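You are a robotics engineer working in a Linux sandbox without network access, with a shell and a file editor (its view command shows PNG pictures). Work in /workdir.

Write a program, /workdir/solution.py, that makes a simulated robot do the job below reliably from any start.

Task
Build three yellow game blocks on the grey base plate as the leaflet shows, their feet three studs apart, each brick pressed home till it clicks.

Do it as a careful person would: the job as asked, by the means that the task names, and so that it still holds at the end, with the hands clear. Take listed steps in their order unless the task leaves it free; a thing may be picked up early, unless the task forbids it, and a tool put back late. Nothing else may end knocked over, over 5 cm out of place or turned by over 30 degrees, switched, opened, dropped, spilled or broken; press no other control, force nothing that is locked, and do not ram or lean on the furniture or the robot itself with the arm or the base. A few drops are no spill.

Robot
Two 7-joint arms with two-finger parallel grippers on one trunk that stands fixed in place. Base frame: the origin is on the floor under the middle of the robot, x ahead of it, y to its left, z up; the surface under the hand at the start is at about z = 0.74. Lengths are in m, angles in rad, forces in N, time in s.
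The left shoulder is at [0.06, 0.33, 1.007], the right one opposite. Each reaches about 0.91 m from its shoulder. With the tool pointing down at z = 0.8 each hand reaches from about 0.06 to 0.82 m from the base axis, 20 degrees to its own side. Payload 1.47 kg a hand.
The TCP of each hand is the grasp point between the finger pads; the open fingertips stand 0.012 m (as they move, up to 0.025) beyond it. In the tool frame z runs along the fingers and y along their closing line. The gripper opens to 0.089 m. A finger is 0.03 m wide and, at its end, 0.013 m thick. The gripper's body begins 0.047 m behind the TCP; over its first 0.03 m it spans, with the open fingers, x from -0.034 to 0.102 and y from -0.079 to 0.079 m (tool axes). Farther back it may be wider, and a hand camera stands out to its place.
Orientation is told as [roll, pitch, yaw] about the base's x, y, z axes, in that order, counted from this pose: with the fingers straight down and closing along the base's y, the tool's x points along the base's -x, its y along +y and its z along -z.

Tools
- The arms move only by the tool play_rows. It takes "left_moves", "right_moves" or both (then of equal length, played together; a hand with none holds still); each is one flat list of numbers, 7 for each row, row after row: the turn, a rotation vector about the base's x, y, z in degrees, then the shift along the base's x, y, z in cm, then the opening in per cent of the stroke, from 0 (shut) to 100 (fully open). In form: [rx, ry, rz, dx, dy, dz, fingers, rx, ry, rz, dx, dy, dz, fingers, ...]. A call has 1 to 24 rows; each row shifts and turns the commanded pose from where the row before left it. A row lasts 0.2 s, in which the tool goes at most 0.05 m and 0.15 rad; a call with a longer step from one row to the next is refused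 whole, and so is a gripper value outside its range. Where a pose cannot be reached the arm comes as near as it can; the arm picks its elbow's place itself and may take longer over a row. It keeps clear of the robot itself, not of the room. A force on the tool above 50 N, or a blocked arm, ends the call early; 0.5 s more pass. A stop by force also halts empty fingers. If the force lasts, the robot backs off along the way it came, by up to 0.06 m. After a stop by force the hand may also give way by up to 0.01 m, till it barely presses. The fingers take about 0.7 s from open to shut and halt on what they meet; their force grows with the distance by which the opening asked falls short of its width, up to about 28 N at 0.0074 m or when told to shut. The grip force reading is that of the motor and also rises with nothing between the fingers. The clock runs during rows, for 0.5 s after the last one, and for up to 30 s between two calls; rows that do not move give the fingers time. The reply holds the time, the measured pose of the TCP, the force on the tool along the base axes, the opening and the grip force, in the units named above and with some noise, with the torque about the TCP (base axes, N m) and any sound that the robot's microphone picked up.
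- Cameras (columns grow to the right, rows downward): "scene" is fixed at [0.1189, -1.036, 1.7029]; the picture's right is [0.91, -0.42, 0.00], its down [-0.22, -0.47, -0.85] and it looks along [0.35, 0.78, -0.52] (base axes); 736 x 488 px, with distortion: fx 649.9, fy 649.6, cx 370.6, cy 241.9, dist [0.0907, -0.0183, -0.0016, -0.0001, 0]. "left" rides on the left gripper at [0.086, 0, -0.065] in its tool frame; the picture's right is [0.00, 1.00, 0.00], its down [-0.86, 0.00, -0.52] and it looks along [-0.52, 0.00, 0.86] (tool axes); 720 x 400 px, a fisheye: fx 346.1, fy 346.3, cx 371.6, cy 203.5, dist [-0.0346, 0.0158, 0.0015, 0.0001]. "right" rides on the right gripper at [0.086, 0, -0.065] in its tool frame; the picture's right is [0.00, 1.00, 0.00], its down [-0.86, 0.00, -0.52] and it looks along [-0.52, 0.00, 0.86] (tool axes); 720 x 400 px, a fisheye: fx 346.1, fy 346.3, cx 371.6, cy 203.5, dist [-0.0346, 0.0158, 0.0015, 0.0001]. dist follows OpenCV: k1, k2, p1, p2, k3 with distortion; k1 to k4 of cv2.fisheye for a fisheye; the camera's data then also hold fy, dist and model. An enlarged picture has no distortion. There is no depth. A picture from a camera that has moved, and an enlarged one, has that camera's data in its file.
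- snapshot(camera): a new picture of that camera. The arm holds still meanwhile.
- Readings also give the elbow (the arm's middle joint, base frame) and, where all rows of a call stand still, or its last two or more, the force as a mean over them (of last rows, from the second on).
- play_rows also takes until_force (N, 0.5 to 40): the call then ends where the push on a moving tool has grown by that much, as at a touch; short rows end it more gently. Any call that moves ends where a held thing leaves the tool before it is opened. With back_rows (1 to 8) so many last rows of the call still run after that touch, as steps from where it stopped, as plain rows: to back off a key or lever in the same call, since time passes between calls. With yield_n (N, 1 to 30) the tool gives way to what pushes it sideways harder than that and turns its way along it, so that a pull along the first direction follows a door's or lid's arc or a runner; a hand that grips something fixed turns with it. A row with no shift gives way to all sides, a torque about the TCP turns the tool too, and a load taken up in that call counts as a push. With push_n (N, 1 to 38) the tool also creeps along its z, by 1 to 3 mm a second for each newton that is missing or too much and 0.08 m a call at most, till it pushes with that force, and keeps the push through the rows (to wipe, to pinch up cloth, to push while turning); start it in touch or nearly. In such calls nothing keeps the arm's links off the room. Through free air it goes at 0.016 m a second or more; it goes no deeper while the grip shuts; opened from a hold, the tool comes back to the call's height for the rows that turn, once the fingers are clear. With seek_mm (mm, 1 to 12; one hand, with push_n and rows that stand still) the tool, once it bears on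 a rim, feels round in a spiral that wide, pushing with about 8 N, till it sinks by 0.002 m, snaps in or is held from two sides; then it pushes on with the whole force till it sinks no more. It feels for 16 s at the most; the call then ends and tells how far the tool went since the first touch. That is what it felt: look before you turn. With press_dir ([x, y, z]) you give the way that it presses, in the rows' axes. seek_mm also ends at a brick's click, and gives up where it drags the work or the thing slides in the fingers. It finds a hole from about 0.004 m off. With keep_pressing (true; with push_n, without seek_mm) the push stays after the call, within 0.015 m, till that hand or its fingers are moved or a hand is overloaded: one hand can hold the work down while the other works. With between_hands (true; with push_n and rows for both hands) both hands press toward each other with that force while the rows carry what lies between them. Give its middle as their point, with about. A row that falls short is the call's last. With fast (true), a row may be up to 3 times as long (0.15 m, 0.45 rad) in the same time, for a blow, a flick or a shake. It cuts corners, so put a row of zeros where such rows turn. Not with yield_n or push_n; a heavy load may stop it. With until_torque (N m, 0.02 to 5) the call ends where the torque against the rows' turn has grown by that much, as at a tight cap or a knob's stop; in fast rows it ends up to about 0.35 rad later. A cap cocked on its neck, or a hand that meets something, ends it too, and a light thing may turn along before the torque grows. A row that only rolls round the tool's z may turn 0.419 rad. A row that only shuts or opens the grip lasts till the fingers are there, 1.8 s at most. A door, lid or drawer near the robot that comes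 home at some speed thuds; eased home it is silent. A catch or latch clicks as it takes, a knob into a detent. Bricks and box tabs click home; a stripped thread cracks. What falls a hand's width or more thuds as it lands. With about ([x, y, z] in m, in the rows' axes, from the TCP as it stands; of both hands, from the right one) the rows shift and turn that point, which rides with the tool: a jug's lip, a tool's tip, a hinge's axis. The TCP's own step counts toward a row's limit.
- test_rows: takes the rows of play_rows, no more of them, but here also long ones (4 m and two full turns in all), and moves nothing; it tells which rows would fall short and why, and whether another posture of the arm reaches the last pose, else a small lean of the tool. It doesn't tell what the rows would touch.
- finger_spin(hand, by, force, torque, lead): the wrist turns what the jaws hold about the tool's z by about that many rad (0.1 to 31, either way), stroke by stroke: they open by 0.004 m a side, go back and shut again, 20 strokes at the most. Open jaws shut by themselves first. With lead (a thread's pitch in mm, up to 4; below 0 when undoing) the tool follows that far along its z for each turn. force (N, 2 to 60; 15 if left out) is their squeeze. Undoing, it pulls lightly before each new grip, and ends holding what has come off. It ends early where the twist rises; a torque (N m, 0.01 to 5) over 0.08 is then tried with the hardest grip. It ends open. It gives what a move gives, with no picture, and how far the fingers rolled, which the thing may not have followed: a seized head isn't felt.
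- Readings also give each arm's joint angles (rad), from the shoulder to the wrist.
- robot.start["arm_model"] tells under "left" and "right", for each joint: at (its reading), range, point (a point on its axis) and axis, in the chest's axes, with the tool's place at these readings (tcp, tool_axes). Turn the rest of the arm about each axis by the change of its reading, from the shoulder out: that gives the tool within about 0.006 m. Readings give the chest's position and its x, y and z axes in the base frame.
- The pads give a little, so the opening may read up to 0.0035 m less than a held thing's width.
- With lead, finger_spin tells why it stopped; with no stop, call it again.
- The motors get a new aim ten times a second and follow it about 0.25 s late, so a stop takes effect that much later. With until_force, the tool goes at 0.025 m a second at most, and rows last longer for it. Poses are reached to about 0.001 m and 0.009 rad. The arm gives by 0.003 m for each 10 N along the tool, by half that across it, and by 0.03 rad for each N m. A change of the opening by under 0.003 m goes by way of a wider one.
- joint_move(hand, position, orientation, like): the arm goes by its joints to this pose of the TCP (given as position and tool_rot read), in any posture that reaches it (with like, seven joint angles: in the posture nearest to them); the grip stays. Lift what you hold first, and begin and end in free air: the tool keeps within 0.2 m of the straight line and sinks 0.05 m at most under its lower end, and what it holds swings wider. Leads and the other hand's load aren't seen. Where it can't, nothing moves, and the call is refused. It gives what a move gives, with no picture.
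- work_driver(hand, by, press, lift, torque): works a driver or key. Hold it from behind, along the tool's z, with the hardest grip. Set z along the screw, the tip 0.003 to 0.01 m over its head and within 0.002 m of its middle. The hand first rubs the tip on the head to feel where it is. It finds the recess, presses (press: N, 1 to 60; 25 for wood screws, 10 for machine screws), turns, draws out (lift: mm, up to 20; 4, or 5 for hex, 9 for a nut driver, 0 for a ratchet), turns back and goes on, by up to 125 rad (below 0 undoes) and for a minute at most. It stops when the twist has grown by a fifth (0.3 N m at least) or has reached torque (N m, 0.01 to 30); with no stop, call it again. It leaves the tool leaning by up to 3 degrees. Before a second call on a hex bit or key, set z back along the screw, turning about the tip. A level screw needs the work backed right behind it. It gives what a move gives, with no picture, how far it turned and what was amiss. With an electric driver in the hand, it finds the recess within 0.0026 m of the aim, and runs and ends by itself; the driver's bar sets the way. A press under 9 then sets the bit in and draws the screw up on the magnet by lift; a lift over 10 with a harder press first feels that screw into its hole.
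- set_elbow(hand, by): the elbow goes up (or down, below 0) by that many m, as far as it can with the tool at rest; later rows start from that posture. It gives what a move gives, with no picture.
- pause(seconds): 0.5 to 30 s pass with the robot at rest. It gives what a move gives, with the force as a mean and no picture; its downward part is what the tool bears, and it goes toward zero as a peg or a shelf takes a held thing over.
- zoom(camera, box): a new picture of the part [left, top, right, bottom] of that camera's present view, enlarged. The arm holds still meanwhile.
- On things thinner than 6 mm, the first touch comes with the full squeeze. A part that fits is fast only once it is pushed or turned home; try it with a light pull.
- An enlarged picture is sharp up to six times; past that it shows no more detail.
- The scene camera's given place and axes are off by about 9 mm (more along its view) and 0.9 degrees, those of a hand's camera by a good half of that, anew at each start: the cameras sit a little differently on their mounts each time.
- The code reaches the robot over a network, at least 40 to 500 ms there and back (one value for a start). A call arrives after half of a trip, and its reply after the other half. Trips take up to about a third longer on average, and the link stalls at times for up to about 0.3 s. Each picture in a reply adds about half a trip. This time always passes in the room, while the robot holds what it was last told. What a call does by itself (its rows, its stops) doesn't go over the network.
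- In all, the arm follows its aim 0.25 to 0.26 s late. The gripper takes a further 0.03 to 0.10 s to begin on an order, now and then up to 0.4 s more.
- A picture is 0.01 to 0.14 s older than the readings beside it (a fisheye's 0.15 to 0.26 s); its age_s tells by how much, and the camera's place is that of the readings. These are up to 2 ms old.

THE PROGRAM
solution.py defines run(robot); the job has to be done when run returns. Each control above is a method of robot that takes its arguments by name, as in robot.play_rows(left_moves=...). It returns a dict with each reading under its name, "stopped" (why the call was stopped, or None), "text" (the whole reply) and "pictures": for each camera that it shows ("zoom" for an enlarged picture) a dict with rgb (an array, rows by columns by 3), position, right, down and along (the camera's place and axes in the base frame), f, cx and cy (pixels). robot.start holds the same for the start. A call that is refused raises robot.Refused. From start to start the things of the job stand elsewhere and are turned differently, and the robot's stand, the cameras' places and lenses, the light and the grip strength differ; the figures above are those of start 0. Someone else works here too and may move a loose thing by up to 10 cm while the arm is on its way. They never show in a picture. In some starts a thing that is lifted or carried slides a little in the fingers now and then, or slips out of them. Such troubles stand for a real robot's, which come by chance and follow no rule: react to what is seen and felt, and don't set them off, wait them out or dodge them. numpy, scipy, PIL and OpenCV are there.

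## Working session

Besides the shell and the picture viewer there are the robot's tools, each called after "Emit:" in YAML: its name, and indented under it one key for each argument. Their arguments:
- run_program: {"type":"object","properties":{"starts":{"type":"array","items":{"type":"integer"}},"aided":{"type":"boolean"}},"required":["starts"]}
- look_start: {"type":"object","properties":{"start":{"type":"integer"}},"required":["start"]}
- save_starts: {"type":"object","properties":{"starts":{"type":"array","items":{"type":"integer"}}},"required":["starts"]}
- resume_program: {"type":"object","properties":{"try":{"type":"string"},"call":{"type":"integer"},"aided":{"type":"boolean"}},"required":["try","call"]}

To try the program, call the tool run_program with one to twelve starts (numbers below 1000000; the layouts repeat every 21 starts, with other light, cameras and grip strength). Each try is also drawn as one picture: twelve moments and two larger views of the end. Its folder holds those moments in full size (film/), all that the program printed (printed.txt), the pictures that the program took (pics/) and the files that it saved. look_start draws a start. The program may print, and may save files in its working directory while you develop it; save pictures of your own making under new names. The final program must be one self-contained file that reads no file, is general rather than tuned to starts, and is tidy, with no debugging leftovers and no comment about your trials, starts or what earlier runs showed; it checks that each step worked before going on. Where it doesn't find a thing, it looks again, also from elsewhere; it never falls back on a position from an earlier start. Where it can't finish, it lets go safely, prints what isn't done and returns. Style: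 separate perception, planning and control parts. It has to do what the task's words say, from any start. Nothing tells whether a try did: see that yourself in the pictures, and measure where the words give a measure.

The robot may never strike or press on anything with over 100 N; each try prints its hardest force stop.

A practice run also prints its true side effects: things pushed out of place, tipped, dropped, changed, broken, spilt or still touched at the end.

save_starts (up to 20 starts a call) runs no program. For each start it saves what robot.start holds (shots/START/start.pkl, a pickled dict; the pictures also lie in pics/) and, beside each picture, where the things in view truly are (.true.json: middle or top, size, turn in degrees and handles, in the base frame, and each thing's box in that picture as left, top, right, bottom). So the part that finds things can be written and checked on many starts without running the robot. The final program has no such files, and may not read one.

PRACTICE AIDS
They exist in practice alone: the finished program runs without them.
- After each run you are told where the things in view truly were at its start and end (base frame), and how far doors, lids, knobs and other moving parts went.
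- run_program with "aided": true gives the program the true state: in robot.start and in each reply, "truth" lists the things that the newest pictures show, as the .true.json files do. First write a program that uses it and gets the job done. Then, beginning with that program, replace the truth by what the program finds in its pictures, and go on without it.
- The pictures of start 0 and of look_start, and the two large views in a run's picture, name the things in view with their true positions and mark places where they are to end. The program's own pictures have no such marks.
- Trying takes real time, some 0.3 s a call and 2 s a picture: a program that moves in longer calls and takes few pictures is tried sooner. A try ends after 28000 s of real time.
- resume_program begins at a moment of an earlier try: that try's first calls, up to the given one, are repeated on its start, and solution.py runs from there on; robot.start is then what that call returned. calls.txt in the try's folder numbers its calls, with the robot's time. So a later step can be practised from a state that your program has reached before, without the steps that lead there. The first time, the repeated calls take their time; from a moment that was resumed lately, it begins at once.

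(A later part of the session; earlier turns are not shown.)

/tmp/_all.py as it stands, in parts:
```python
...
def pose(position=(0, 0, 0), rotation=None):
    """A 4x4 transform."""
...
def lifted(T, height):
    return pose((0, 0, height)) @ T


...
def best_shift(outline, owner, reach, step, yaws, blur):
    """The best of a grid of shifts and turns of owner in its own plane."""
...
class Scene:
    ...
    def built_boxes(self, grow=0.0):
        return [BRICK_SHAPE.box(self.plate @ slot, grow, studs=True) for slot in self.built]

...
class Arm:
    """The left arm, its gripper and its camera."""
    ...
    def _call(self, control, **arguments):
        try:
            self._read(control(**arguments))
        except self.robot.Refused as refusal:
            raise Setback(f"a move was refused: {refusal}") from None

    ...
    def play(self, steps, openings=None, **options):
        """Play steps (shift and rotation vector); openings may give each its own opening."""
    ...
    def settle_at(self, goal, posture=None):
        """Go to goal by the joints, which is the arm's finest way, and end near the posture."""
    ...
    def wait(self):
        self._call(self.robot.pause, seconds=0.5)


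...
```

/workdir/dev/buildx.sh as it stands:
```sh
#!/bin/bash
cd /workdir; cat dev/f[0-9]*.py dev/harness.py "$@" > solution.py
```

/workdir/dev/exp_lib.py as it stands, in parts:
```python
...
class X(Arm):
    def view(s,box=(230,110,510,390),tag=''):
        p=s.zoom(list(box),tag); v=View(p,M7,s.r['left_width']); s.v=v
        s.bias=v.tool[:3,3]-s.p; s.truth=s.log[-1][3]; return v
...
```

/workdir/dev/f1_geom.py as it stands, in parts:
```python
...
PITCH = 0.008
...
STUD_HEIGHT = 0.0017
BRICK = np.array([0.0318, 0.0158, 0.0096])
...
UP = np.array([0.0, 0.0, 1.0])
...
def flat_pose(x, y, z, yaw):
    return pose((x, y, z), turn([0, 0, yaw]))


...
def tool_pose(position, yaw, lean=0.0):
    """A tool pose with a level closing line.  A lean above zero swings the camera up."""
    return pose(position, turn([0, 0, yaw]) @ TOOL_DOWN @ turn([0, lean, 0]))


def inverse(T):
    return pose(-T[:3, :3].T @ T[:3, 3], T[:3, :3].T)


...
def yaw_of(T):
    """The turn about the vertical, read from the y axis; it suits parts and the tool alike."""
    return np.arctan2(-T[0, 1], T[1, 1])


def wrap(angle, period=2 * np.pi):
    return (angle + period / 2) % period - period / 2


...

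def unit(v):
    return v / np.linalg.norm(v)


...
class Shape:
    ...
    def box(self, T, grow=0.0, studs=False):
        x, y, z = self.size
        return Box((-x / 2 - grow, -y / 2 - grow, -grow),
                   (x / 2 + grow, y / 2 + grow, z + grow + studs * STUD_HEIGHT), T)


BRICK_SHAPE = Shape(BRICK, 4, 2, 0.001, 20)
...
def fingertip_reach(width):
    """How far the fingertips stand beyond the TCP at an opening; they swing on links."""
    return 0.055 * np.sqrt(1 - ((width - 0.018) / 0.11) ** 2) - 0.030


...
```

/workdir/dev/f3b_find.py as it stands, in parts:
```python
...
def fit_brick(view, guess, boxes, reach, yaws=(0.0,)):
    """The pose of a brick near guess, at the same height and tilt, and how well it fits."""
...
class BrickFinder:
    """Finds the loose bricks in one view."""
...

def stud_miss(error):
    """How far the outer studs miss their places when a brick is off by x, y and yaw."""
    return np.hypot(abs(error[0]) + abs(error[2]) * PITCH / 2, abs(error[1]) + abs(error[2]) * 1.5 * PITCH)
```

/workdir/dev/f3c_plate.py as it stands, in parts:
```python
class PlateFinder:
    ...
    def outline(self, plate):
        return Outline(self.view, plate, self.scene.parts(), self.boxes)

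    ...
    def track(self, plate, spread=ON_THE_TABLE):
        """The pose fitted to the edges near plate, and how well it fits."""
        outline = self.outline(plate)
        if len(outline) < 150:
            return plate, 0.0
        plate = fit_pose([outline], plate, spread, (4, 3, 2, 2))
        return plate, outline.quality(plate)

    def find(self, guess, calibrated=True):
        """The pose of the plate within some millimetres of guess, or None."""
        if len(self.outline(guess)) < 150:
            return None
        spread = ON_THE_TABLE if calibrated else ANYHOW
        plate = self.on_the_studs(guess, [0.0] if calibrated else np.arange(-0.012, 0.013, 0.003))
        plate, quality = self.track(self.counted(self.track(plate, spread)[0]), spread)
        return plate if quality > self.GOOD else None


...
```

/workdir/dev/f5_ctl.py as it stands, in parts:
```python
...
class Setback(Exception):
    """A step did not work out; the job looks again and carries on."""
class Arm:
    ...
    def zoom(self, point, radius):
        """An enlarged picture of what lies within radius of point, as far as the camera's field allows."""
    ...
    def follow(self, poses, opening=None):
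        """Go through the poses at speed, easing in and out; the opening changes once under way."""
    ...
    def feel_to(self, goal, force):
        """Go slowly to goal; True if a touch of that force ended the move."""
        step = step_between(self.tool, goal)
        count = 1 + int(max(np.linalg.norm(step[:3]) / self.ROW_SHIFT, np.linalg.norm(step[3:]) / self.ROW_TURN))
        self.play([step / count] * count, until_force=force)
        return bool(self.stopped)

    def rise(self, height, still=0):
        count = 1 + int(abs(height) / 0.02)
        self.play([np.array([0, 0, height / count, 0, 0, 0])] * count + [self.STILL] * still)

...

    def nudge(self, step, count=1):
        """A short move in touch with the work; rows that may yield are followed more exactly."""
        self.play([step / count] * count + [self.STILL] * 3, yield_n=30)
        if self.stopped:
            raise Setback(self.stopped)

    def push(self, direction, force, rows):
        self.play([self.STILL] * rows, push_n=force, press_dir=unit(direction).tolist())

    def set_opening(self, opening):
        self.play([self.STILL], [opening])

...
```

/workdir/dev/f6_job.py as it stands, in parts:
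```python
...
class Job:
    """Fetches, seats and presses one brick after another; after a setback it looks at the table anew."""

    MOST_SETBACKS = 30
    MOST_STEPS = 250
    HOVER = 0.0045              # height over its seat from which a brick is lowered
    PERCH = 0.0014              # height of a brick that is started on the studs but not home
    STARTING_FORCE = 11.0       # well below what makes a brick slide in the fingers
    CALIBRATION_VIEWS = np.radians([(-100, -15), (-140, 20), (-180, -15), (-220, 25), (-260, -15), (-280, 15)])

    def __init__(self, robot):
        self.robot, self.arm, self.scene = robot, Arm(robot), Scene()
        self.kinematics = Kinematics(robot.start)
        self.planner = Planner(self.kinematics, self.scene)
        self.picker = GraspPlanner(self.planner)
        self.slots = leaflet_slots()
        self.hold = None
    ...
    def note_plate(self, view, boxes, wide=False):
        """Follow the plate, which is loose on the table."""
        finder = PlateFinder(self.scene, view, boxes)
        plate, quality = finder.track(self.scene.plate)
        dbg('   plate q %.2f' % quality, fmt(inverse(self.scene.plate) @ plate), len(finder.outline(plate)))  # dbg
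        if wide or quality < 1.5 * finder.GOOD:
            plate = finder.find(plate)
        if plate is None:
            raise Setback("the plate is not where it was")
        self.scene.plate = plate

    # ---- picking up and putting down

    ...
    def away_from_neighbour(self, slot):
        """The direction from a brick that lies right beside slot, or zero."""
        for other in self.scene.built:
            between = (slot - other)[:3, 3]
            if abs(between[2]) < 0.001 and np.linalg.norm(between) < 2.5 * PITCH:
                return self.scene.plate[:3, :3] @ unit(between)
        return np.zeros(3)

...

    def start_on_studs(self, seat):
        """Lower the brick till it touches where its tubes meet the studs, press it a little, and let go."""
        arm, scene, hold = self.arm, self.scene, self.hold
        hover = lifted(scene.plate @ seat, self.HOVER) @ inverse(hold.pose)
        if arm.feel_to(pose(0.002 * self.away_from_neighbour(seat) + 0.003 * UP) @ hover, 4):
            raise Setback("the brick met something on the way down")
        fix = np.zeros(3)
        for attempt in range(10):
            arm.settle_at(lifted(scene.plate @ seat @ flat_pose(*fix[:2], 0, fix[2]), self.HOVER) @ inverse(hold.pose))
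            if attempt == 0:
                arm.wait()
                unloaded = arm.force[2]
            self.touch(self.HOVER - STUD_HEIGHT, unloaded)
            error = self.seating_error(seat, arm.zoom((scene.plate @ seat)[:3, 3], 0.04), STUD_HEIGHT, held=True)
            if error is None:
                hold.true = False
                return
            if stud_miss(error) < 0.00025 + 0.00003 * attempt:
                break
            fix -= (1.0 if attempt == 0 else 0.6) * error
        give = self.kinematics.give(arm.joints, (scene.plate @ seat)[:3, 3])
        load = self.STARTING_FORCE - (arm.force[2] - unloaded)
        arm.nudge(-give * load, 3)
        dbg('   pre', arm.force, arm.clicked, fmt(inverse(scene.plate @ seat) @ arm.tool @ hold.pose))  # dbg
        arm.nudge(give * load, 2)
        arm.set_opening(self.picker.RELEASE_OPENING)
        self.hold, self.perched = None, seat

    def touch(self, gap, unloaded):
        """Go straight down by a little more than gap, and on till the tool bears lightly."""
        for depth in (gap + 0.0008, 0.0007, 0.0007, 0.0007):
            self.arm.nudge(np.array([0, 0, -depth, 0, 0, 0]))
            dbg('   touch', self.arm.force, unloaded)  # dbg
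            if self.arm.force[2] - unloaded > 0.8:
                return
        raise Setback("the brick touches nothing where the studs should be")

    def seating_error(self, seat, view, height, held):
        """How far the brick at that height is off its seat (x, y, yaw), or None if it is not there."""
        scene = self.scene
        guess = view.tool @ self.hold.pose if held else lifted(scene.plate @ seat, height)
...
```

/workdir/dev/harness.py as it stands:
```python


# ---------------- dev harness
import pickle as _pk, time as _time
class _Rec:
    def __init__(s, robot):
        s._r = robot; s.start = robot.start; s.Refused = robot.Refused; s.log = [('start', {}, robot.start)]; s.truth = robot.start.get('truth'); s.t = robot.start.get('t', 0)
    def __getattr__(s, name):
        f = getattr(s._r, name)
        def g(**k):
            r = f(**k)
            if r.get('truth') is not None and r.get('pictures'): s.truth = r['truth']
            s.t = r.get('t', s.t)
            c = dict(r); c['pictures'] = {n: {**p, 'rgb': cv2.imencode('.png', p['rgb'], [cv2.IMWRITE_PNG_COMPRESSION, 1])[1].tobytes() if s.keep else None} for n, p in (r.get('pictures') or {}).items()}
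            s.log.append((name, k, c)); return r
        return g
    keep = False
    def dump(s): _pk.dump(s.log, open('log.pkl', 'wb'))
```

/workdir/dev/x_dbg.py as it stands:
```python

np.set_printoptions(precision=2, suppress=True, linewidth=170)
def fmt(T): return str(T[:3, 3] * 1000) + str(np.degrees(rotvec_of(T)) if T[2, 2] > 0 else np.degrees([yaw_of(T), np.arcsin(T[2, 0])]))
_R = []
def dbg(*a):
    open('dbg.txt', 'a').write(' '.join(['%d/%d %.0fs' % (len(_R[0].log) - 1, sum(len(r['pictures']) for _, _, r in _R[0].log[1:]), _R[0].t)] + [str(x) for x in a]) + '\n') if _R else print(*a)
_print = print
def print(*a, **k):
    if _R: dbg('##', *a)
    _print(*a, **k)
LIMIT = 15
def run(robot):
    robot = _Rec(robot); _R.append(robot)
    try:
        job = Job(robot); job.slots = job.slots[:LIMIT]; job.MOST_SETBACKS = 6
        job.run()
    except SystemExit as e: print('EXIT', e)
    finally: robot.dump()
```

View /workdir/pics/v.png

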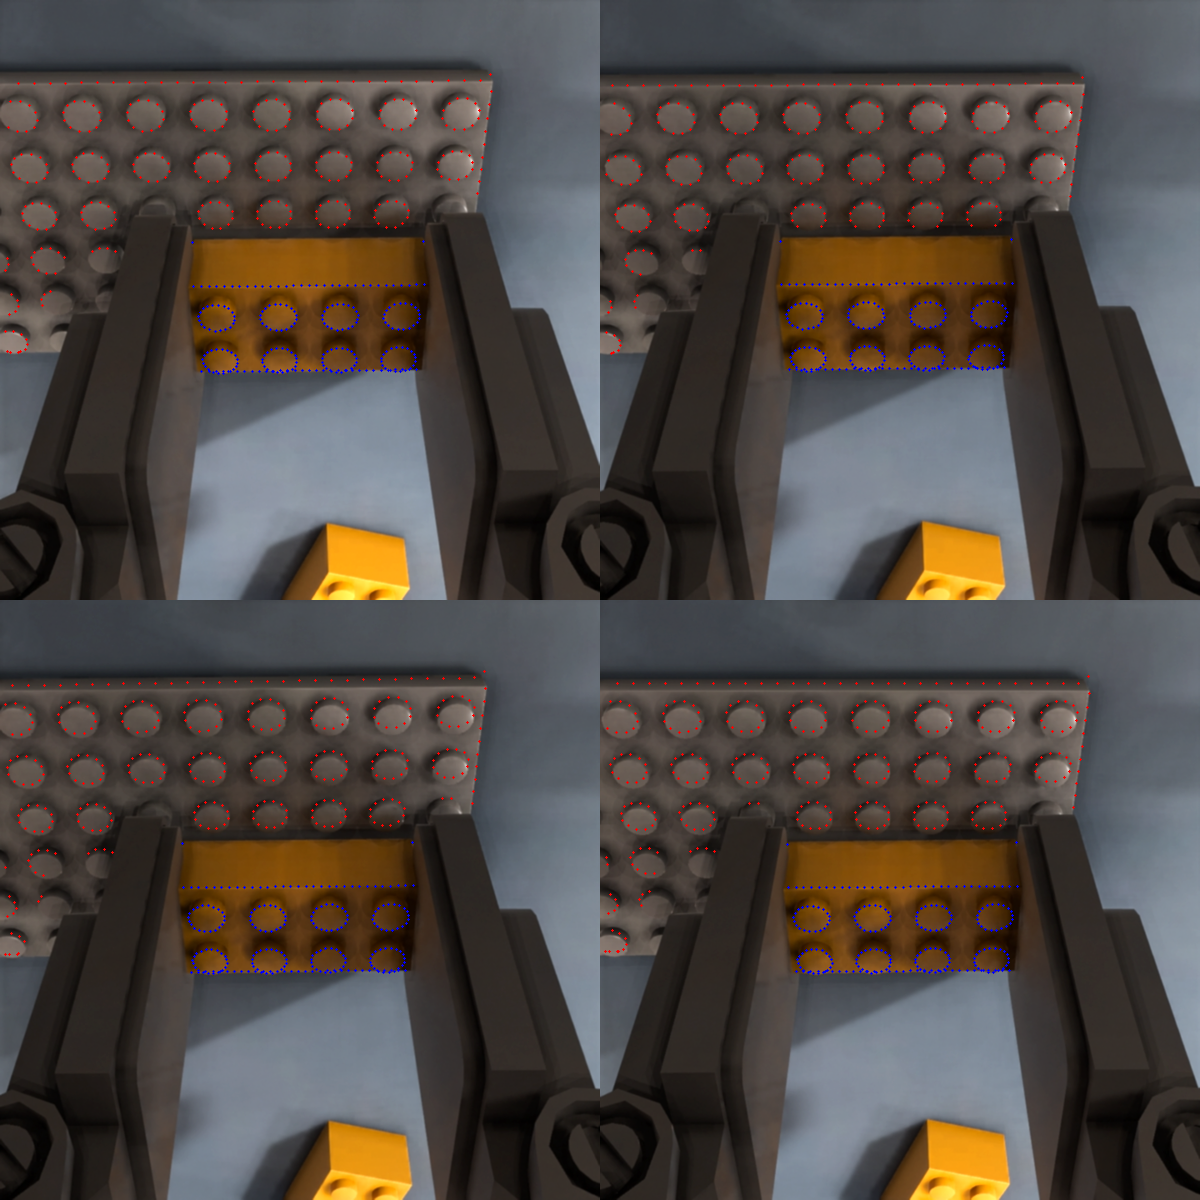

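```bash
cd /workdir/dev && cat > calls.py <<'EOF'
import pickle,sys,numpy as np
np.set_printoptions(precision=2,suppress=True,linewidth=170)
log=pickle.load(open(f'/workdir/runs/{sys.argv[1]}/log.pkl','rb')); a,b=int(sys.argv[2]),int(sys.argv[3])
known=('t:','chest','right_','left_')
ref=None
for i,(n,k,r) in enumerate(log):
    if not a<=i<=b: continue
    if 'left_position' in r:
        p=np.array(r['left_position'])*1000; ref=p if ref is None else ref
        what=''
        if n=='joint_move': what='goal %s %s'%(np.array(k['position'])*1000-ref,np.degrees(k['orientation']))
        if n=='play_rows' and 'left_moves' in k:
            m=np.array(k['left_moves']).reshape(-1,7); what='%d rows %s g%d %s'%(len(m),m[:,3:6].sum(0)*10,m[-1,6],{x:y for x,y in k.items() if x!='left_moves'})
        print(i,n[:5],p-ref,np.degrees(r['left_tool_rot']),'F',np.array(r.get('left_mean force',r['left_contact_force'])),'w',r['left_width'],what,[l for l in r['text'].split('\n') if not l.startswith(known)] or '')
    else:
        for c,p in r['pictures'].items(): print(i,n,np.array(p['position'])*1000)
EOF
python calls.py 022_start7 47 74
```

```text
47 play_ [0. 0. 0.] [   0.29    0.11 -178.19] F [-0.6  1.  -1.1] w 0.0315 1 rows [ -0.2   -0.01 -19.76] g0 {'until_force': 4} ["left joints allow a turn about the tool's z of: [3.142, -3.665]"]
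48 joint [-1.3 -0.1 -3.3] [   0.4     0.11 -178.19] F [-0.5  0.3  0. ] w 0.0315 goal [-1.4   0.69 -3.36] [   0.24    0.04 -178.42] 
49 pause [-1.1  0.3 -3.2] [   0.29    0.11 -178.19] F [-0.07  0.15 -0.07] w 0.0315  
50 play_ [-1.1 -0.1 -6. ] [   0.29    0.11 -178.19] F [-0.43 -0.4   2.47] w 0.0315 4 rows [ 0.   0.  -3.6] g0 {'yield_n': 30} ["left joints allow a turn about the tool's z of: [3.84, -3.665]"]
51 zoom [614.6 277.6 836.9]
52 joint [-1.1  0.8 -3.8] [   0.29    0.11 -178.59] F [ 0.   0.6 -0.7] w 0.0315 goal [-1.35  1.22 -3.31] [   0.24    0.04 -178.49] 
53 play_ [-0.8  1.1 -6.2] [   0.17    0.11 -178.53] F [-0.53 -0.29  2.76] w 0.0315 4 rows [ 0.   0.  -3.6] g0 {'yield_n': 30} ["left joints allow a turn about the tool's z of: [3.84, -3.665]"]
54 zoom [614.9 278.2 836.7]
55 joint [-2.1  1.  -3.7] [   0.29    0.11 -178.99] F [0.7 0.6 0.6] w 0.0315 goal [-2.02  1.77 -3.34] [   0.24    0.04 -178.85] 
56 play_ [-1.8  1.4 -6.5] [   0.29    0.11 -178.99] F [ 0.26 -0.26  1.65] w 0.0315 4 rows [ 0.   0.  -3.6] g0 {'yield_n': 30} ["left joints allow a turn about the tool's z of: [3.84, -3.665]"]
57 zoom [613.9 277.7 836.5]
58 joint [-2.   1.3 -4. ] [   0.23    0.11 -178.48] F [0.  0.6 0.3] w 0.0315 goal [-1.72  1.54 -3.46] [   0.24    0.04 -178.26] 
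59 play_ [-1.5  1.3 -6.3] [   0.23    0.11 -178.48] F [ 0.16 -0.17  0.8 ] w 0.0315 4 rows [ 0.   0.  -3.6] g0 {'yield_n': 30} ["left joints allow a turn about the tool's z of: [3.84, -3.665]"]
60 zoom [614.2 278.6 836.4]
61 joint [-2.   1.  -3.4] [   0.29    0.11 -178.48] F [-0.5 -0.3  0.2] w 0.0315 goal [-2.1   1.04 -3.17] [   0.24    0.04 -178.57] 
62 play_ [-1.9  0.8 -6.3] [   0.23    0.11 -178.48] F [0.42 0.   0.34] w 0.0315 4 rows [ 0.   0.  -3.6] g0 {'yield_n': 30} ["left joints allow a turn about the tool's z of: [3.84, -3.665]"]
63 play_ [-1.9  0.7 -6.3] [   0.23    0.11 -178.48] F [-0.65  0.27  2.56] w 0.0315 4 rows [ 0.   0.  -0.7] g0 {'yield_n': 30} ["left joints allow a turn about the tool's z of: [3.84, -3.665]"]
64 zoom [613.8 278.1 836.3]
65 play_ [-1.8  0.8 -6.3] [   0.23    0.   -178.48] F [-0.4 -0.8  9.8] w 0.0315 6 rows [-2.    0.08 -4.32] g0 {'yield_n': 30} ["left joints allow a turn about the tool's z of: [3.84, -3.665]"]
66 play_ [-1.8  0.8 -6.3] [   0.23   -0.11 -178.48] F [-0.46 -0.2   2.89] w 0.0315 5 rows [ 2.   -0.08  4.32] g0 {'yield_n': 30} ["left joints allow a turn about the tool's z of: [3.84, -3.665]"]
67 play_ [-1.6  0.9 -7.5] [   0.23   -0.11 -178.48] F [-0.54  0.01  0.42] w 0.04 1 rows [0. 0. 0.] g44 {} ["left joints allow a turn about the tool's z of: [3.84, -3.665]"]
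68 play_ [-2.9  1.1 13.1] [   0.23   -0.11 -178.48] F [-0.2   0.15  0.13] w 0.04 4 rows [ 0.  0. 20.] g44 {} ["left joints allow a turn about the tool's z of: [3.142, -3.665]"]
69 zoom [613.1 278.4 855.7]
70 play_ [-2.8  1.1 13.1] [   0.23   -0.11 -178.48] F [-0.07  0.06  0.21] w 0.0 1 rows [0. 0. 0.] g0 {} ["left joints allow a turn about the tool's z of: [3.142, -3.665]"]
71 joint [-2.2  0.9  4.1] [   0.23   -0.11 -178.99] F [-0.4 -0.1  0.2] w 0.0 goal [-2.19  0.96  4.14] [   0.      0.   -179.06] 
72 play_ [-2.   1.1  2.4] [   0.29    0.   -178.99] F [-0.78  0.01  2.65] w 0.0 4 rows [ 0.  0. -3.] g0 {'yield_n': 30} ["left joints allow a turn about the tool's z of: [3.142, -3.665]"]
73 play_ [-1.9  1.1  1.9] [   0.57    1.38 -178.71] F [-2.68  0.54 35.57] w 0.0 10 rows [0. 0. 0.] g0 {'push_n': 38, 'press_dir': [-0.4193032477606817, 0.023659090138234095, -0.9075378966584123]} ["left joints allow a turn about the tool's z of: [3.84, -3.665]"]
74 play_ [-3.9 -0.2  7.3] [   0.      0.11 -178.99] F [ 0.2 -0.2 -0.2] w 0.0 4 rows [ 8.53 -0.48 26.47] g0 {} ["left joints allow a turn about the tool's z of: [3.142, -3.665]"]
```

```bash
cd /workdir/dev && cat > _x.py <<'EOF'
def run(robot):
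    robot=_Rec(robot); arm=Arm(robot); 
    T0=lifted(arm.reading,0.0); out=open('dbg.txt','w')
    def rd(): return (arm.reading[:3,3]-T0[:3,3])*1000
    def P(*a): out.write(' '.join(str(x) for x in a)+'\n')
    arm.opening=0
    for d in ((2,0,0),(-2,0,0),(0,2,0),(0,-2,0),(0,0,3),(0,0,-3),(2,2,3),(2,2,3)):
        arm.settle_at(pose(np.array(d)/1000)@T0); arm.settle_at(T0); L=[rd()]
        for _ in range(4): arm.wait(); L.append(rd())
        arm._call(robot.pause,seconds=3); L.append(rd())
        P('jm from',d,*L)
    for mode in ({'yield_n':30},{}):
        arm.settle_at(lifted(T0,0.003)); arm.settle_at(T0); arm.wait(); c=np.zeros(3); P(mode,rd())
        for d in [(0,0,0)]*2+[(.3,0,0)]*4+[(-.3,0,0)]*4+[(0,.3,0)]*4+[(0,-.3,0)]*4+[(0,0,-.5)]*4+[(0,0,.5)]*4:
            c+=d; arm.play([np.array([*d,0,0,0])/1000]+[arm.STILL]*3,**mode); a=rd(); arm.wait(); P('  ',c,a-c,rd()-c)
    robot.dump()
EOF
./buildx.sh dev/x_dbg.py dev/_x.py
```

```text
(no output)
```

Emit:
resume_program:
  try: "022_start7"
  call: 45

```text
start 7: the program crashed; ended at 73 s after 0 calls; force stops 0; side effects: block set is still touched; picture: runs/023_start7/film.png
truly, at the start (base frame, m): grey base plate middle [0.536, 0.332, 0.742], turned 91.0 degrees; yellow two-by-four brick middle [0.599, 0.202, 0.746], turned -159.0 degrees; yellow two-by-four brick middle [0.6, 0.357, 0.746], turned 77.0 degrees; yellow two-by-four brick middle [0.659, 0.389, 0.746], turned -117.0 degrees; yellow two-by-four brick middle [0.742, 0.534, 0.746], turned 20.0 degrees; yellow two-by-four brick middle [0.679, 0.476, 0.746], turned -176.0 degrees; yellow two-by-four brick middle [0.455, 0.15, 0.746], turned -77.0 degrees; yellow two-by-four brick middle [0.447, 0.267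, 0.746], turned -18.0 degrees; yellow two-by-four brick middle [0.493, 0.471, 0.746], turned 11.0 degrees; yellow two-by-four brick middle [0.667, 0.264, 0.746], turned -42.0 degrees; yellow two-by-four brick middle [0.515, 0.522, 0.746], turned -41.0 degrees; yellow two-by-four brick middle [0.762, 0.467, 0.746], turned -28.0 degrees; yellow two-by-four brick middle [0.693, 0.15, 0.746], turned -67.0 degrees; yellow two-by-four brick middle [0.599, 0.281, 0.746], turned 165.0 degrees; yellow two-by-four brick middle [0.678, 0.314, 0.746], turned 88.0 degrees; yellow two-by-four brick middle [0.736, 0.299, 0.746], turned 43.0 degrees
truly, at the end (base frame, m): grey base plate middle [0.536, 0.332, 0.742], turned 91.0 degrees; yellow two-by-four brick middle [0.599, 0.202, 0.746], turned -159.0 degrees; yellow two-by-four brick middle [0.6, 0.357, 0.746], turned 77.0 degrees; yellow two-by-four brick middle [0.659, 0.389, 0.746], turned -117.0 degrees; yellow two-by-four brick middle [0.742, 0.534, 0.746], turned 20.0 degrees; yellow two-by-four brick middle [0.679, 0.476, 0.746], turned -176.0 degrees; yellow two-by-four brick middle [0.455, 0.15, 0.746], turned -77.0 degrees; yellow two-by-four brick middle [0.447, 0.267, 0.746], turned -18.0 degrees; yellow two-by-four brick middle [0.493, 0.471, 0.746], turned 11.0 degrees; yellow two-by-four brick middle [0.667, 0.264, 0.746], turned -42.0 degrees; yellow two-by-four brick middle [0.515, 0.522, 0.746], turned -41.0 degrees; yellow two-by-four brick middle [0.762, 0.467, 0.746], turned -28.0 degrees; yellow two-by-four brick middle [0.693, 0.15, 0.746], turned -67.0 degrees; yellow two-by-four brick middle [0.53, 0.276, 0.775], turned -88.0 degrees; yellow two-by-four brick middle [0.678, 0.314, 0.746], turned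 88.0 degrees; yellow two-by-four brick middle [0.736, 0.299, 0.746], turned 43.0 degrees
Traceback (most recent call last):
  File "solution.py", line 1735, in run
    robot=_Rec(robot); arm=Arm(robot);
                           ~~~^^^^^^^
  File "solution.py", line 1185, in __init__
    self.lens = Lens(robot.start["pictures"]["left"])
                     ~~~~~~~~~~~~~~~~~~~~~~~^^^^^^^^
KeyError: 'left'
```

```bash
cd /workdir/dev && sed -i "s/robot=_Rec(robot); arm=Arm(robot); /robot=_Rec(robot); robot.start['pictures']=robot.snapshot(camera='left')['pictures']; arm=Arm(robot)/" _x.py && ./buildx.sh dev/x_dbg.py dev/_x.py
```

```text
(no output)
```

Emit:
resume_program:
  try: "022_start7"
  call: 45

```text
start 7: the program ran to its end; ended at 288 s after 167 calls; force stops 0; side effects: block set is still touched; picture: runs/024_start7/film.png
truly, at the start (base frame, m): grey base plate middle [0.536, 0.332, 0.742], turned 91.0 degrees; yellow two-by-four brick middle [0.599, 0.202, 0.746], turned -159.0 degrees; yellow two-by-four brick middle [0.6, 0.357, 0.746], turned 77.0 degrees; yellow two-by-four brick middle [0.659, 0.389, 0.746], turned -117.0 degrees; yellow two-by-four brick middle [0.742, 0.534, 0.746], turned 20.0 degrees; yellow two-by-four brick middle [0.679, 0.476, 0.746], turned -176.0 degrees; yellow two-by-four brick middle [0.455, 0.15, 0.746], turned -77.0 degrees; yellow two-by-four brick middle [0.447, 0.267, 0.746], turned -18.0 degrees; yellow two-by-four brick middle [0.493, 0.471, 0.746], turned 11.0 degrees; yellow two-by-four brick middle [0.667, 0.264, 0.746], turned -42.0 degrees; yellow two-by-four brick middle [0.515, 0.522, 0.746], turned -41.0 degrees; yellow two-by-four brick middle [0.762, 0.467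, 0.746], turned -28.0 degrees; yellow two-by-four brick middle [0.693, 0.15, 0.746], turned -67.0 degrees; yellow two-by-four brick middle [0.599, 0.281, 0.746], turned 165.0 degrees; yellow two-by-four brick middle [0.678, 0.314, 0.746], turned 88.0 degrees; yellow two-by-four brick middle [0.736, 0.299, 0.746], turned 43.0 degrees
truly, at the end (base frame, m): grey base plate middle [0.536, 0.332, 0.742], turned 91.0 degrees; yellow two-by-four brick middle [0.599, 0.202, 0.746], turned -159.0 degrees; yellow two-by-four brick middle [0.6, 0.357, 0.746], turned 77.0 degrees; yellow two-by-four brick middle [0.659, 0.389, 0.746], turned -117.0 degrees; yellow two-by-four brick middle [0.742, 0.534, 0.746], turned 20.0 degrees; yellow two-by-four brick middle [0.679, 0.476, 0.746], turned -176.0 degrees; yellow two-by-four brick middle [0.455, 0.15, 0.746], turned -77.0 degrees; yellow two-by-four brick middle [0.447, 0.267, 0.746], turned -18.0 degrees; yellow two-by-four brick middle [0.493, 0.471, 0.746], turned 11.0 degrees; yellow two-by-four brick middle [0.667, 0.264, 0.746], turned -42.0 degrees; yellow two-by-four brick middle [0.515, 0.522, 0.746], turned -41.0 degrees; yellow two-by-four brick middle [0.762, 0.467, 0.746], turned -28.0 degrees; yellow two-by-four brick middle [0.693, 0.15, 0.746], turned -67.0 degrees; yellow two-by-four brick middle [0.53, 0.276, 0.775], turned -88.0 degrees; yellow two-by-four brick middle [0.678, 0.314, 0.746], turned 88.0 degrees; yellow two-by-four brick middle [0.736, 0.299, 0.746], turned 43.0 degrees
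```

```bash
cd /workdir/runs; cat 024_start7/dbg.txt | tr -s ' '
```

```text
jm from (2, 0, 0) [-0.3 -0.1 -0.5] [-0.2 -0.2 -0.3] [-0.2 -0.2 -0.3] [-0.2 -0.2 -0.3] [-0.2 -0.2 -0.3] [-0.2 -0.2 -0.3]
jm from (-2, 0, 0) [ 0. 0.1 -0.3] [ 0. 0.2 -0.1] [ 0. 0.2 -0.1] [ 0. 0.2 -0.1] [ 0. 0.2 -0.1] [ 0. 0.2 -0.1]
jm from (0, 2, 0) [ 0.2 0.4 -0.3] [ 0.2 0.4 -0.2] [ 0.2 0.4 -0.2] [ 0.2 0.4 -0.2] [ 0.2 0.4 -0.2] [ 0.2 0.4 -0.2]
jm from (0, -2, 0) [ 0.1 -0.6 -0.2] [ 0.1 -0.2 -0.2] [ 0.1 -0.2 -0.2] [ 0.1 -0.2 -0.2] [ 0.1 -0.2 -0.2] [ 0.1 -0.2 -0.2]
jm from (0, 0, 3) [-0.1 -0.1 0.1] [ 0. -0.1 0.3] [ 0. -0.1 0.3] [ 0. -0.1 0.3] [ 0. -0.1 0.3] [ 0. -0.1 0.3]
jm from (0, 0, -3) [-0.2 -0.2 -0.3] [ 0. -0.1 -0.2] [ 0. -0.1 -0.2] [ 0. -0.1 -0.2] [ 0. -0.1 -0.2] [ 0. -0.1 -0.2]
jm from (2, 2, 3) [ 0. -0.2 0. ] [0.2 0. 0.2] [0.2 0. 0.2] [0.2 0. 0.2] [0.2 0. 0.2] [0.2 0. 0.2]
jm from (2, 2, 3) [0.5 0.3 0. ] [0.6 0.2 0.1] [0.6 0.2 0.1] [0.6 0.2 0.1] [0.6 0.2 0.1] [0.6 0.2 0.1]
{'yield_n': 30} [ 0.2 0.2 -0.1]
 [0. 0. 0.] [ 0.2 0.2 -0.1] [ 0.2 0.2 -0.1]
 [0. 0. 0.] [ 0.2 0.2 -0.1] [ 0.2 0.2 -0.1]
 [0.3 0. 0. ] [-0.1 0.2 -0.1] [-0.1 0.2 -0.1]
 [0.6 0. 0. ] [-0.4 0.2 -0.1] [-0.4 0.2 -0.1]
 [0.9 0. 0. ] [ 0.4 -0.2 0.1] [ 0.4 -0.2 0.2]
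 [1.2 0. 0. ] [ 0.1 -0.2 0.2] [ 0.1 -0.2 0.2]
 [0.9 0. 0. ] [ 0.4 -0.2 0.2] [ 0.4 -0.2 0.2]
 [0.6 0. 0. ] [ 0.7 -0.2 0.2] [ 0.7 -0.2 0.2]
 [0.3 0. 0. ] [-0.1 0.1 0.2] [-0.2 0.1 0.2]
 [-0. 0. 0.] [0.1 0.1 0.2] [0.1 0.1 0.2]
 [-0. 0.3 0. ] [ 0.1 -0.2 0.2] [ 0.1 -0.2 0.2]
 [-0. 0.6 0. ] [ 0.1 -0.5 0.2] [ 0.1 -0.5 0.2]
 [-0. 0.9 0. ] [0.5 0.3 0.1] [0.5 0.3 0.2]
 [-0. 1.2 0. ] [ 0.5 -0. 0.1] [ 0.5 -0. 0.1]
 [-0. 0.9 0. ] [0.5 0.3 0.1] [0.5 0.3 0.1]
 [-0. 0.6 0. ] [0.5 0.6 0.1] [0.5 0.6 0.1]
 [-0. 0.3 0. ] [ 0.3 -0.2 0. ] [ 0.3 -0.2 -0.1]
 [-0. -0. 0.] [ 0.3 0.1 -0.1] [ 0.3 0.1 -0.1]
 [-0. -0. -0.5] [0.3 0.1 0.4] [0.3 0.1 0.4]
 [-0. -0. -1.] [ 0.3 0. -0. ] [ 0.3 0. -0. ]
 [-0. -0. -1.5] [0.3 0. 0.5] [0.3 0. 0.5]
 [-0. -0. -2.] [ 0. 0.2 -0. ] [ 0. 0.2 -0. ]
 [-0. -0. -1.5] [ 0. 0.2 -0.5] [ 0. 0.2 -0.5]
 [-0. -0. -1.] [ 0. 0. -0.] [ 0. 0. -0.]
 [-0. -0. -0.5] [ 0. 0. -0.5] [ 0. 0. -0.5]
 [-0. -0. 0.] [ 0.1 0.1 -0.1] [ 0.1 0.1 -0.1]
{} [0.1 0.3 0. ]
 [0. 0. 0.] [0.1 0.3 0. ] [0.1 0.3 0. ]
 [0. 0. 0.] [0.1 0.3 0. ] [0.1 0.3 0. ]
 [0.3 0. 0. ] [-0.3 -0.1 0.9] [-0.3 -0.1 0.9]
 [0.6 0. 0. ] [-0.5 0.1 0. ] [-0.5 0.1 0. ]
 [0.9 0. 0. ] [-0.8 0.1 0. ] [-0.8 0.1 0. ]
 [1.2 0. 0. ] [-1.1 0.1 0. ] [-1.1 0.1 0. ]
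 [0.9 0. 0. ] [-0.8 0.1 0. ] [-0.8 0.1 0. ]
 [0.6 0. 0. ] [-0.3 -0.1 0.9] [-0.3 -0.1 0.9]
 [0.3 0. 0. ] [-0.5 -0.8 0.1] [-0.5 -0.8 0.1]
 [-0. 0. 0.] [-0.2 -0.8 0. ] [-0.2 -0.8 0.1]
 [-0. 0.3 0. ] [ 0.2 -0.3 -0.1] [ 0.2 -0.3 0. ]
 [-0. 0.6 0. ] [-0.5 0.7 0. ] [-0.5 0.7 -0.1]
 [-0. 0.9 0. ] [-0.7 0.3 1. ] [-0.7 0.3 1. ]
 [-0. 1.2 0. ] [-0.6 0.1 -0.3] [-0.6 0.1 -0.3]
 [-0. 0.9 0. ] [0.5 0.1 0.1] [0.5 0.1 0.1]
 [-0. 0.6 0. ] [0.5 0.4 0.1] [0.5 0.4 0.1]
 [-0. 0.3 0. ] [0.5 0.7 0.1] [0.5 0.7 0.1]
 [-0. -0. 0.] [0.5 1. 0.1] [0.5 1. 0.1]
 [-0. -0. -0.5] [0.3 0.1 0.3] [0.3 0.1 0.3]
 [-0. -0. -1.] [0.3 0.1 0.8] [0.3 0.1 0.8]
 [-0. -0. -1.5] [-0.7 0.1 0.3] [-0.7 0.1 0.3]
 [-0. -0. -2.] [-1. -0.7 -0.5] [-1. -0.7 -0.5]
 [-0. -0. -1.5] [-0.7 0.2 -1.1] [-0.7 0.2 -1.1]
 [-0. -0. -1.] [ 0.2 0.1 -0.6] [ 0.3 0. -0.5]
 [-0. -0. -0.5] [ 0. -0.8 -0.1] [ 0. -0.8 -0. ]
 [-0. -0. 0.] [ 0.2 0.1 -0.6] [ 0.2 0.1 -0.5]
```

```bash
cd /workdir/dev && python - <<'EOF'
p='/workdir/dev/f3c_plate.py'; s=open(p).read()
s=s.replace('''    def find(self, guess, calibrated=True):''','''    def follow(self, plate):
        """The pose of the plate after it may have been dragged a little, or None."""
        if len(self.outline(plate)) < 100:
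            return None
        plate, quality = self.track(best_shift(self.outline(plate), plate, 0.002, 0.0004, [0.0], 2))
        return plate if quality > 2 * self.GOOD else self.find(plate)

    def find(self, guess, calibrated=True):''').replace("len(outline) < 150","len(outline) < 100").replace("len(self.outline(guess)) < 150","len(self.outline(guess)) < 100")
open(p,'w').write(s)

p='/workdir/dev/f6_job.py'; s=open(p).read()
a=s.index('        plate, quality = finder.track(self.scene.plate)'); b=s.index('        self.scene.plate = plate\n\n    # ---- picking')
s=s[:a]+'''        plate = finder.find(self.scene.plate) if wide else finder.follow(self.scene.plate)
        if plate is None:
            raise Setback("the plate is not where it was")
        dbg('   plate q %.2f' % finder.outline(plate).quality(plate), fmt(inverse(self.scene.plate) @ plate), len(finder.outline(plate)))  # dbg
'''+s[b:]
a=s.index('    def start_on_studs'); b=s.index('def run(robot)')
s=s[:a]+'''    def start_on_studs(self, seat):
        """Bring the brick onto the studs, press it as far as the grip bears, and let go."""
        arm, scene, hold = self.arm, self.scene, self.hold
        above = pose(0.002 * self.away_from_neighbour(seat) + self.HOVER * UP) @ scene.plate @ seat
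        if arm.feel_to(above @ inverse(hold.pose), 4):
            raise Setback("the brick met something on the way down")
        arm.wait()
        unloaded = arm.force[2]
        if not self.align(seat):
            hold.true = False
            return
        give = self.kinematics.give(arm.joints, (scene.plate @ seat)[:3, 3])
        arm.nudge([pose_step(-0.0012 * UP), *[-give * (self.STARTING_FORCE - 2) / 3] * 3])
        dbg('   pre', arm.force - (0, 0, unloaded), arm.clicked, fmt(inverse(scene.plate @ seat) @ arm.tool @ hold.pose))  # dbg
        arm.nudge([give * max(0.0, arm.force[2] - unloaded - 1) / 2] * 2)
        arm.set_opening(self.picker.RELEASE_OPENING)
        self.hold, self.perched = None, seat

    def align(self, seat):
        """Set the brick lightly on the studs till it happens to sit true.

        The arm scatters by more than the studs allow, and the loose plate follows any sliding, so each
        try begins afresh from above.
        """
        arm, scene, hold = self.arm, self.scene, self.hold
        fix = np.zeros(4)
        for attempt in range(self.MOST_TRIES):
            place = scene.plate @ seat
            goal = place @ flat_pose(*(fix + (0, 0, STUD_HEIGHT - 0.0001, 0))) @ inverse(hold.pose)
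            if attempt:
                arm.settle_at(lifted(arm.tool, 0.003))
            else:
                arm.settle_at(lifted(goal, 0.003))
            arm.settle_at(goal)
            arm.wait()
            limit = 0.00022 + 0.00001 * attempt
            error = flat_error(place, arm.tool @ hold.pose)
            dbg('   try', error * (1000, 1000, 1000, 57.3), arm.force)  # dbg
            if stud_miss(error) < limit + 0.0001 or attempt % 4 == 0:
                error = self.seating_error(seat, arm.zoom(place[:3, 3], 0.04))
                if error is None:
                    return False
                if stud_miss(error) < limit and error[2] < STUD_HEIGHT + 0.0003:
                    return True
            error[2] = max(0.0, error[2] - STUD_HEIGHT)
            fix -= error * max(0.3, 1 / (attempt + 1.5))
        return stud_miss(error) < 0.0006

    def seating_error(self, seat, view):
        """How far the held or perched brick is off its seat (x, y, z, yaw), or None if it is not there."""
        scene = self.scene
        guess = lifted(scene.plate @ seat, self.PERCH) if self.hold is None else view.tool @ self.hold.pose
        self.note_plate(view, [BRICK_SHAPE.box(guess, 0.0015, studs=True)])
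        brick, quality = fit_brick(view, flat_pose(*guess[:3, 3], yaw_of(guess)), scene.built_boxes(), 0.0012)
        dbg('   seat q %.2f' % quality, fmt(inverse(scene.plate @ seat) @ brick), 'guess', fmt(inverse(scene.plate @ seat) @ guess))  # dbg
        return flat_error(scene.plate @ seat, brick) if quality > BrickFinder.GOOD else None

    def press_home(self, slot):
        """Press the perched brick with the shut fingertips till it clicks."""
        arm, scene, seat = self.arm, self.scene, self.perched
        self.perched = None
        arm.rise(0.02, still=2)
        if self.seating_error(seat, arm.zoom((scene.plate @ seat)[:3, 3], 0.04)) is None:
            raise Setback("the brick is not on its seat")
        top = lifted(scene.plate @ seat, self.PERCH + BRICK[2] + STUD_HEIGHT)[:3, 3]
        across = yaw_of(scene.plate @ seat) + np.pi / 2
        touching = tool_pose(top + 0.0065 * self.away_from_neighbour(slot) + UP * fingertip_reach(0.0),
                             across + np.pi * round(wrap(yaw_of(arm.tool) - across) / np.pi))
        arm.set_opening(0.0)
        arm.settle_at(lifted(touching, 0.001))
        give = self.kinematics.give(arm.joints, top)
        arm.nudge([pose_step(-0.002 * UP)])
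        for force in self.PRESSING_FORCES:
            load = force - arm.force[2]
            count = 1 + int(abs(load) / 4)
            arm.play([-give * load / count] * count + [arm.STILL] * 3)
            dbg('   press', arm.force, arm.clicked, arm.stopped, fmt(inverse(touching) @ arm.tool))  # dbg
            if arm.clicked or arm.stopped:
                break
        clicked = arm.clicked
        arm.play([give * max(0.0, arm.force[2]) / 3] * 3 + [pose_step(0.008 * UP)])
        if not clicked:
            raise SystemExit("no click")
        scene.built.append(slot)
        print(f"Brick {len(scene.built)} clicked home.")


'''+s[b:]
s=s.replace("    HOVER = 0.0045 ","    MOST_TRIES = 20\n    HOVER = 0.007  ").replace("    CALIBRATION_VIEWS","    PRESSING_FORCES = (26.0, 30.0, 34.0, 38.0, 42.0, 45.0)\n    CALIBRATION_VIEWS",1)
open(p,'w').write(s)

p='/workdir/dev/f5_ctl.py'; s=open(p).read()
s=s.replace('''    def nudge(self, step, count=1):''','''    def nudge(self, steps):''').replace("self.play([step / count] * count + [self.STILL] * 3, yield_n=30)","self.play([*steps, *[self.STILL] * 3], yield_n=30)")
a=s.index('    def push('); b=s.index('    def set_opening')
s=s[:a]+s[b:]
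s=s.replace("self.play([np.array([0, 0, height / count, 0, 0, 0])] * count","self.play([pose_step(UP * height / count)] * count")
open(p,'w').write(s)

p='/workdir/dev/f1_geom.py'; s=open(p).read()
s=s.replace('''def unit(v):''','''def pose_step(shift):
    """A step that only shifts."""
    return np.concatenate([shift, np.zeros(3)])


def flat_error(wanted, actual):
    """Where actual is in the frame of wanted: x, y, z and yaw."""
    error = inverse(wanted) @ actual
    return np.array([*error[:3, 3], yaw_of(error)])


def unit(v):''')
open(p,'w').write(s)
p='/workdir/dev/f3b_find.py'; s=open(p).read()
a=s.index('def stud_miss')
s=s[:a]+'''def stud_miss(error):
    """How far the outer studs miss their places when a brick is off by x, y, z and yaw."""
    x, y, _, yaw = np.abs(error)
    return np.hypot(x + yaw * PITCH / 2, y + yaw * 1.5 * PITCH)
'''
open(p,'w').write(s)
EOF
echo "LIMIT = 8" > _x.py; ./buildx.sh dev/x_dbg.py dev/_x.py
```

```text
(no output)
```

Emit:
run_program:
  starts: [7]

```text
start 7: the program ran to its end; ended at 197 s after 98 calls; force stops 0; side effects: none; picture: runs/025_start7/film.png
truly, at the start (base frame, m): grey base plate middle [0.536, 0.332, 0.742], turned 91.0 degrees; yellow two-by-four brick middle [0.599, 0.202, 0.746], turned -159.0 degrees; yellow two-by-four brick middle [0.6, 0.357, 0.746], turned 77.0 degrees; yellow two-by-four brick middle [0.659, 0.389, 0.746], turned -117.0 degrees; yellow two-by-four brick middle [0.742, 0.534, 0.746], turned 20.0 degrees; yellow two-by-four brick middle [0.679, 0.476, 0.746], turned -176.0 degrees; yellow two-by-four brick middle [0.455, 0.15, 0.746], turned -77.0 degrees; yellow two-by-four brick middle [0.447, 0.267, 0.746], turned -18.0 degrees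; yellow two-by-four brick middle [0.493, 0.471, 0.746], turned 11.0 degrees; yellow two-by-four brick middle [0.667, 0.264, 0.746], turned -42.0 degrees; yellow two-by-four brick middle [0.515, 0.522, 0.746], turned -41.0 degrees; yellow two-by-four brick middle [0.762, 0.467, 0.746], turned -28.0 degrees; yellow two-by-four brick middle [0.693, 0.15, 0.746], turned -67.0 degrees; yellow two-by-four brick middle [0.599, 0.281, 0.746], turned 165.0 degrees; yellow two-by-four brick middle [0.678, 0.314, 0.746], turned 88.0 degrees; yellow two-by-four brick middle [0.736, 0.299, 0.746], turned 43.0 degrees
truly, at the end (base frame, m): grey base plate middle [0.536, 0.332, 0.742], turned 91.0 degrees; yellow two-by-four brick middle [0.599, 0.202, 0.746], turned -159.0 degrees; yellow two-by-four brick middle [0.6, 0.357, 0.746], turned 77.0 degrees; yellow two-by-four brick middle [0.659, 0.389, 0.746], turned -117.0 degrees; yellow two-by-four brick middle [0.742, 0.534, 0.746], turned 20.0 degrees; yellow two-by-four brick middle [0.679, 0.476, 0.746], turned -176.0 degrees; yellow two-by-four brick middle [0.455, 0.15, 0.746], turned -77.0 degrees; yellow two-by-four brick middle [0.447, 0.267, 0.746], turned -18.0 degrees; yellow two-by-four brick middle [0.493, 0.471, 0.746], turned 11.0 degrees; yellow two-by-four brick middle [0.667, 0.264, 0.746], turned -42.0 degrees; yellow two-by-four brick middle [0.515, 0.522, 0.746], turned -41.0 degrees; yellow two-by-four brick middle [0.762, 0.467, 0.746], turned -28.0 degrees; yellow two-by-four brick middle [0.693, 0.15, 0.746], turned -67.0 degrees; yellow two-by-four brick middle [0.537, 0.276, 0.751], turned -100.0 degrees; yellow two-by-four brick middle [0.678, 0.314, 0.746], turned 88.0 degrees; yellow two-by-four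 brick middle [0.736, 0.299, 0.746], turned 43.0 degrees
Setback at brick 1: stopped in row 10 (left hand): the held thing left the tool; the commanded pose is now the measured one
Setback at brick 1: no brick can be gripped
Setback at brick 1: no brick can be gripped
Setback at brick 1: no brick can be gripped
Setback at brick 1: no brick can be gripped
Setback at brick 1: no brick can be gripped
Setback at brick 1: no brick can be gripped
0 of 8 bricks are home.
```

```bash
cd /workdir/runs; cat 025_start7/dbg.txt | tr -s ' ' | cut -c1-150 | head -150
```

```text
35/9 57s cal 6 0.00019331051839265682 [-0.51 0.8 1.73][-0.05 -0.06 0.57] [534.84 331.31 739.65][ 0. 0. 91.33]
35/9 57s stock 15 unsure 0 [534.84 331.31 739.65][ 0. 0. 91.33]
35/9 57s take True [597.35 280.42 739.65][ -0. 0. 165.56] held [ 0. -0. 27.07][-90. 0.] 0.041800000000000004
42/11 71s gripped q 0.72 0.0317 20.0 [-0.21 0.09 0.31][-0.06 0.21 -0.14]
42/11 71s set on 0 [528.02 275.03 769.61][-178.54 0.06]
45/11 79s ## Setback at brick 1: stopped in row 10 (left hand): the held thing left the tool; the commanded pose is now the measured one
57/15 96s stock 15 unsure 0 [535.02 331.1 739.65][ 0. -0. 91.27]
57/15 96s ## Setback at brick 1: no brick can be gripped
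65/19 115s stock 15 unsure 0 [535.08 331.22 739.65][-0. 0. 91.29]
65/19 115s ## Setback at brick 1: no brick can be gripped
73/23 134s stock 15 unsure 0 [534.88 331.24 739.65][ 0. -0. 91.28]
73/23 134s ## Setback at brick 1: no brick can be gripped
81/27 151s stock 15 unsure 0 [535.15 331.41 739.65][ 0. -0. 91.25]
81/27 151s ## Setback at brick 1: no brick can be gripped
89/31 170s stock 15 unsure 0 [534.77 331.43 739.65][ 0. -0. 91.26]
89/31 170s ## Setback at brick 1: no brick can be gripped
97/35 187s stock 15 unsure 0 [535.1 331.17 739.65][ 0. -0. 91.27]
97/35 187s ## Setback at brick 1: no brick can be gripped
98/35 197s ## 0 of 8 bricks are home.
```

```bash
cd /workdir/dev && sed -i 's/job.MOST_SETBACKS = 6/job.MOST_SETBACKS = SETBACKS/; s/^LIMIT = 15/LIMIT, SETBACKS = 15, 3/' x_dbg.py && echo "LIMIT = 10" > _x.py; ./buildx.sh dev/x_dbg.py dev/_x.py
```

```text
(no output)
```

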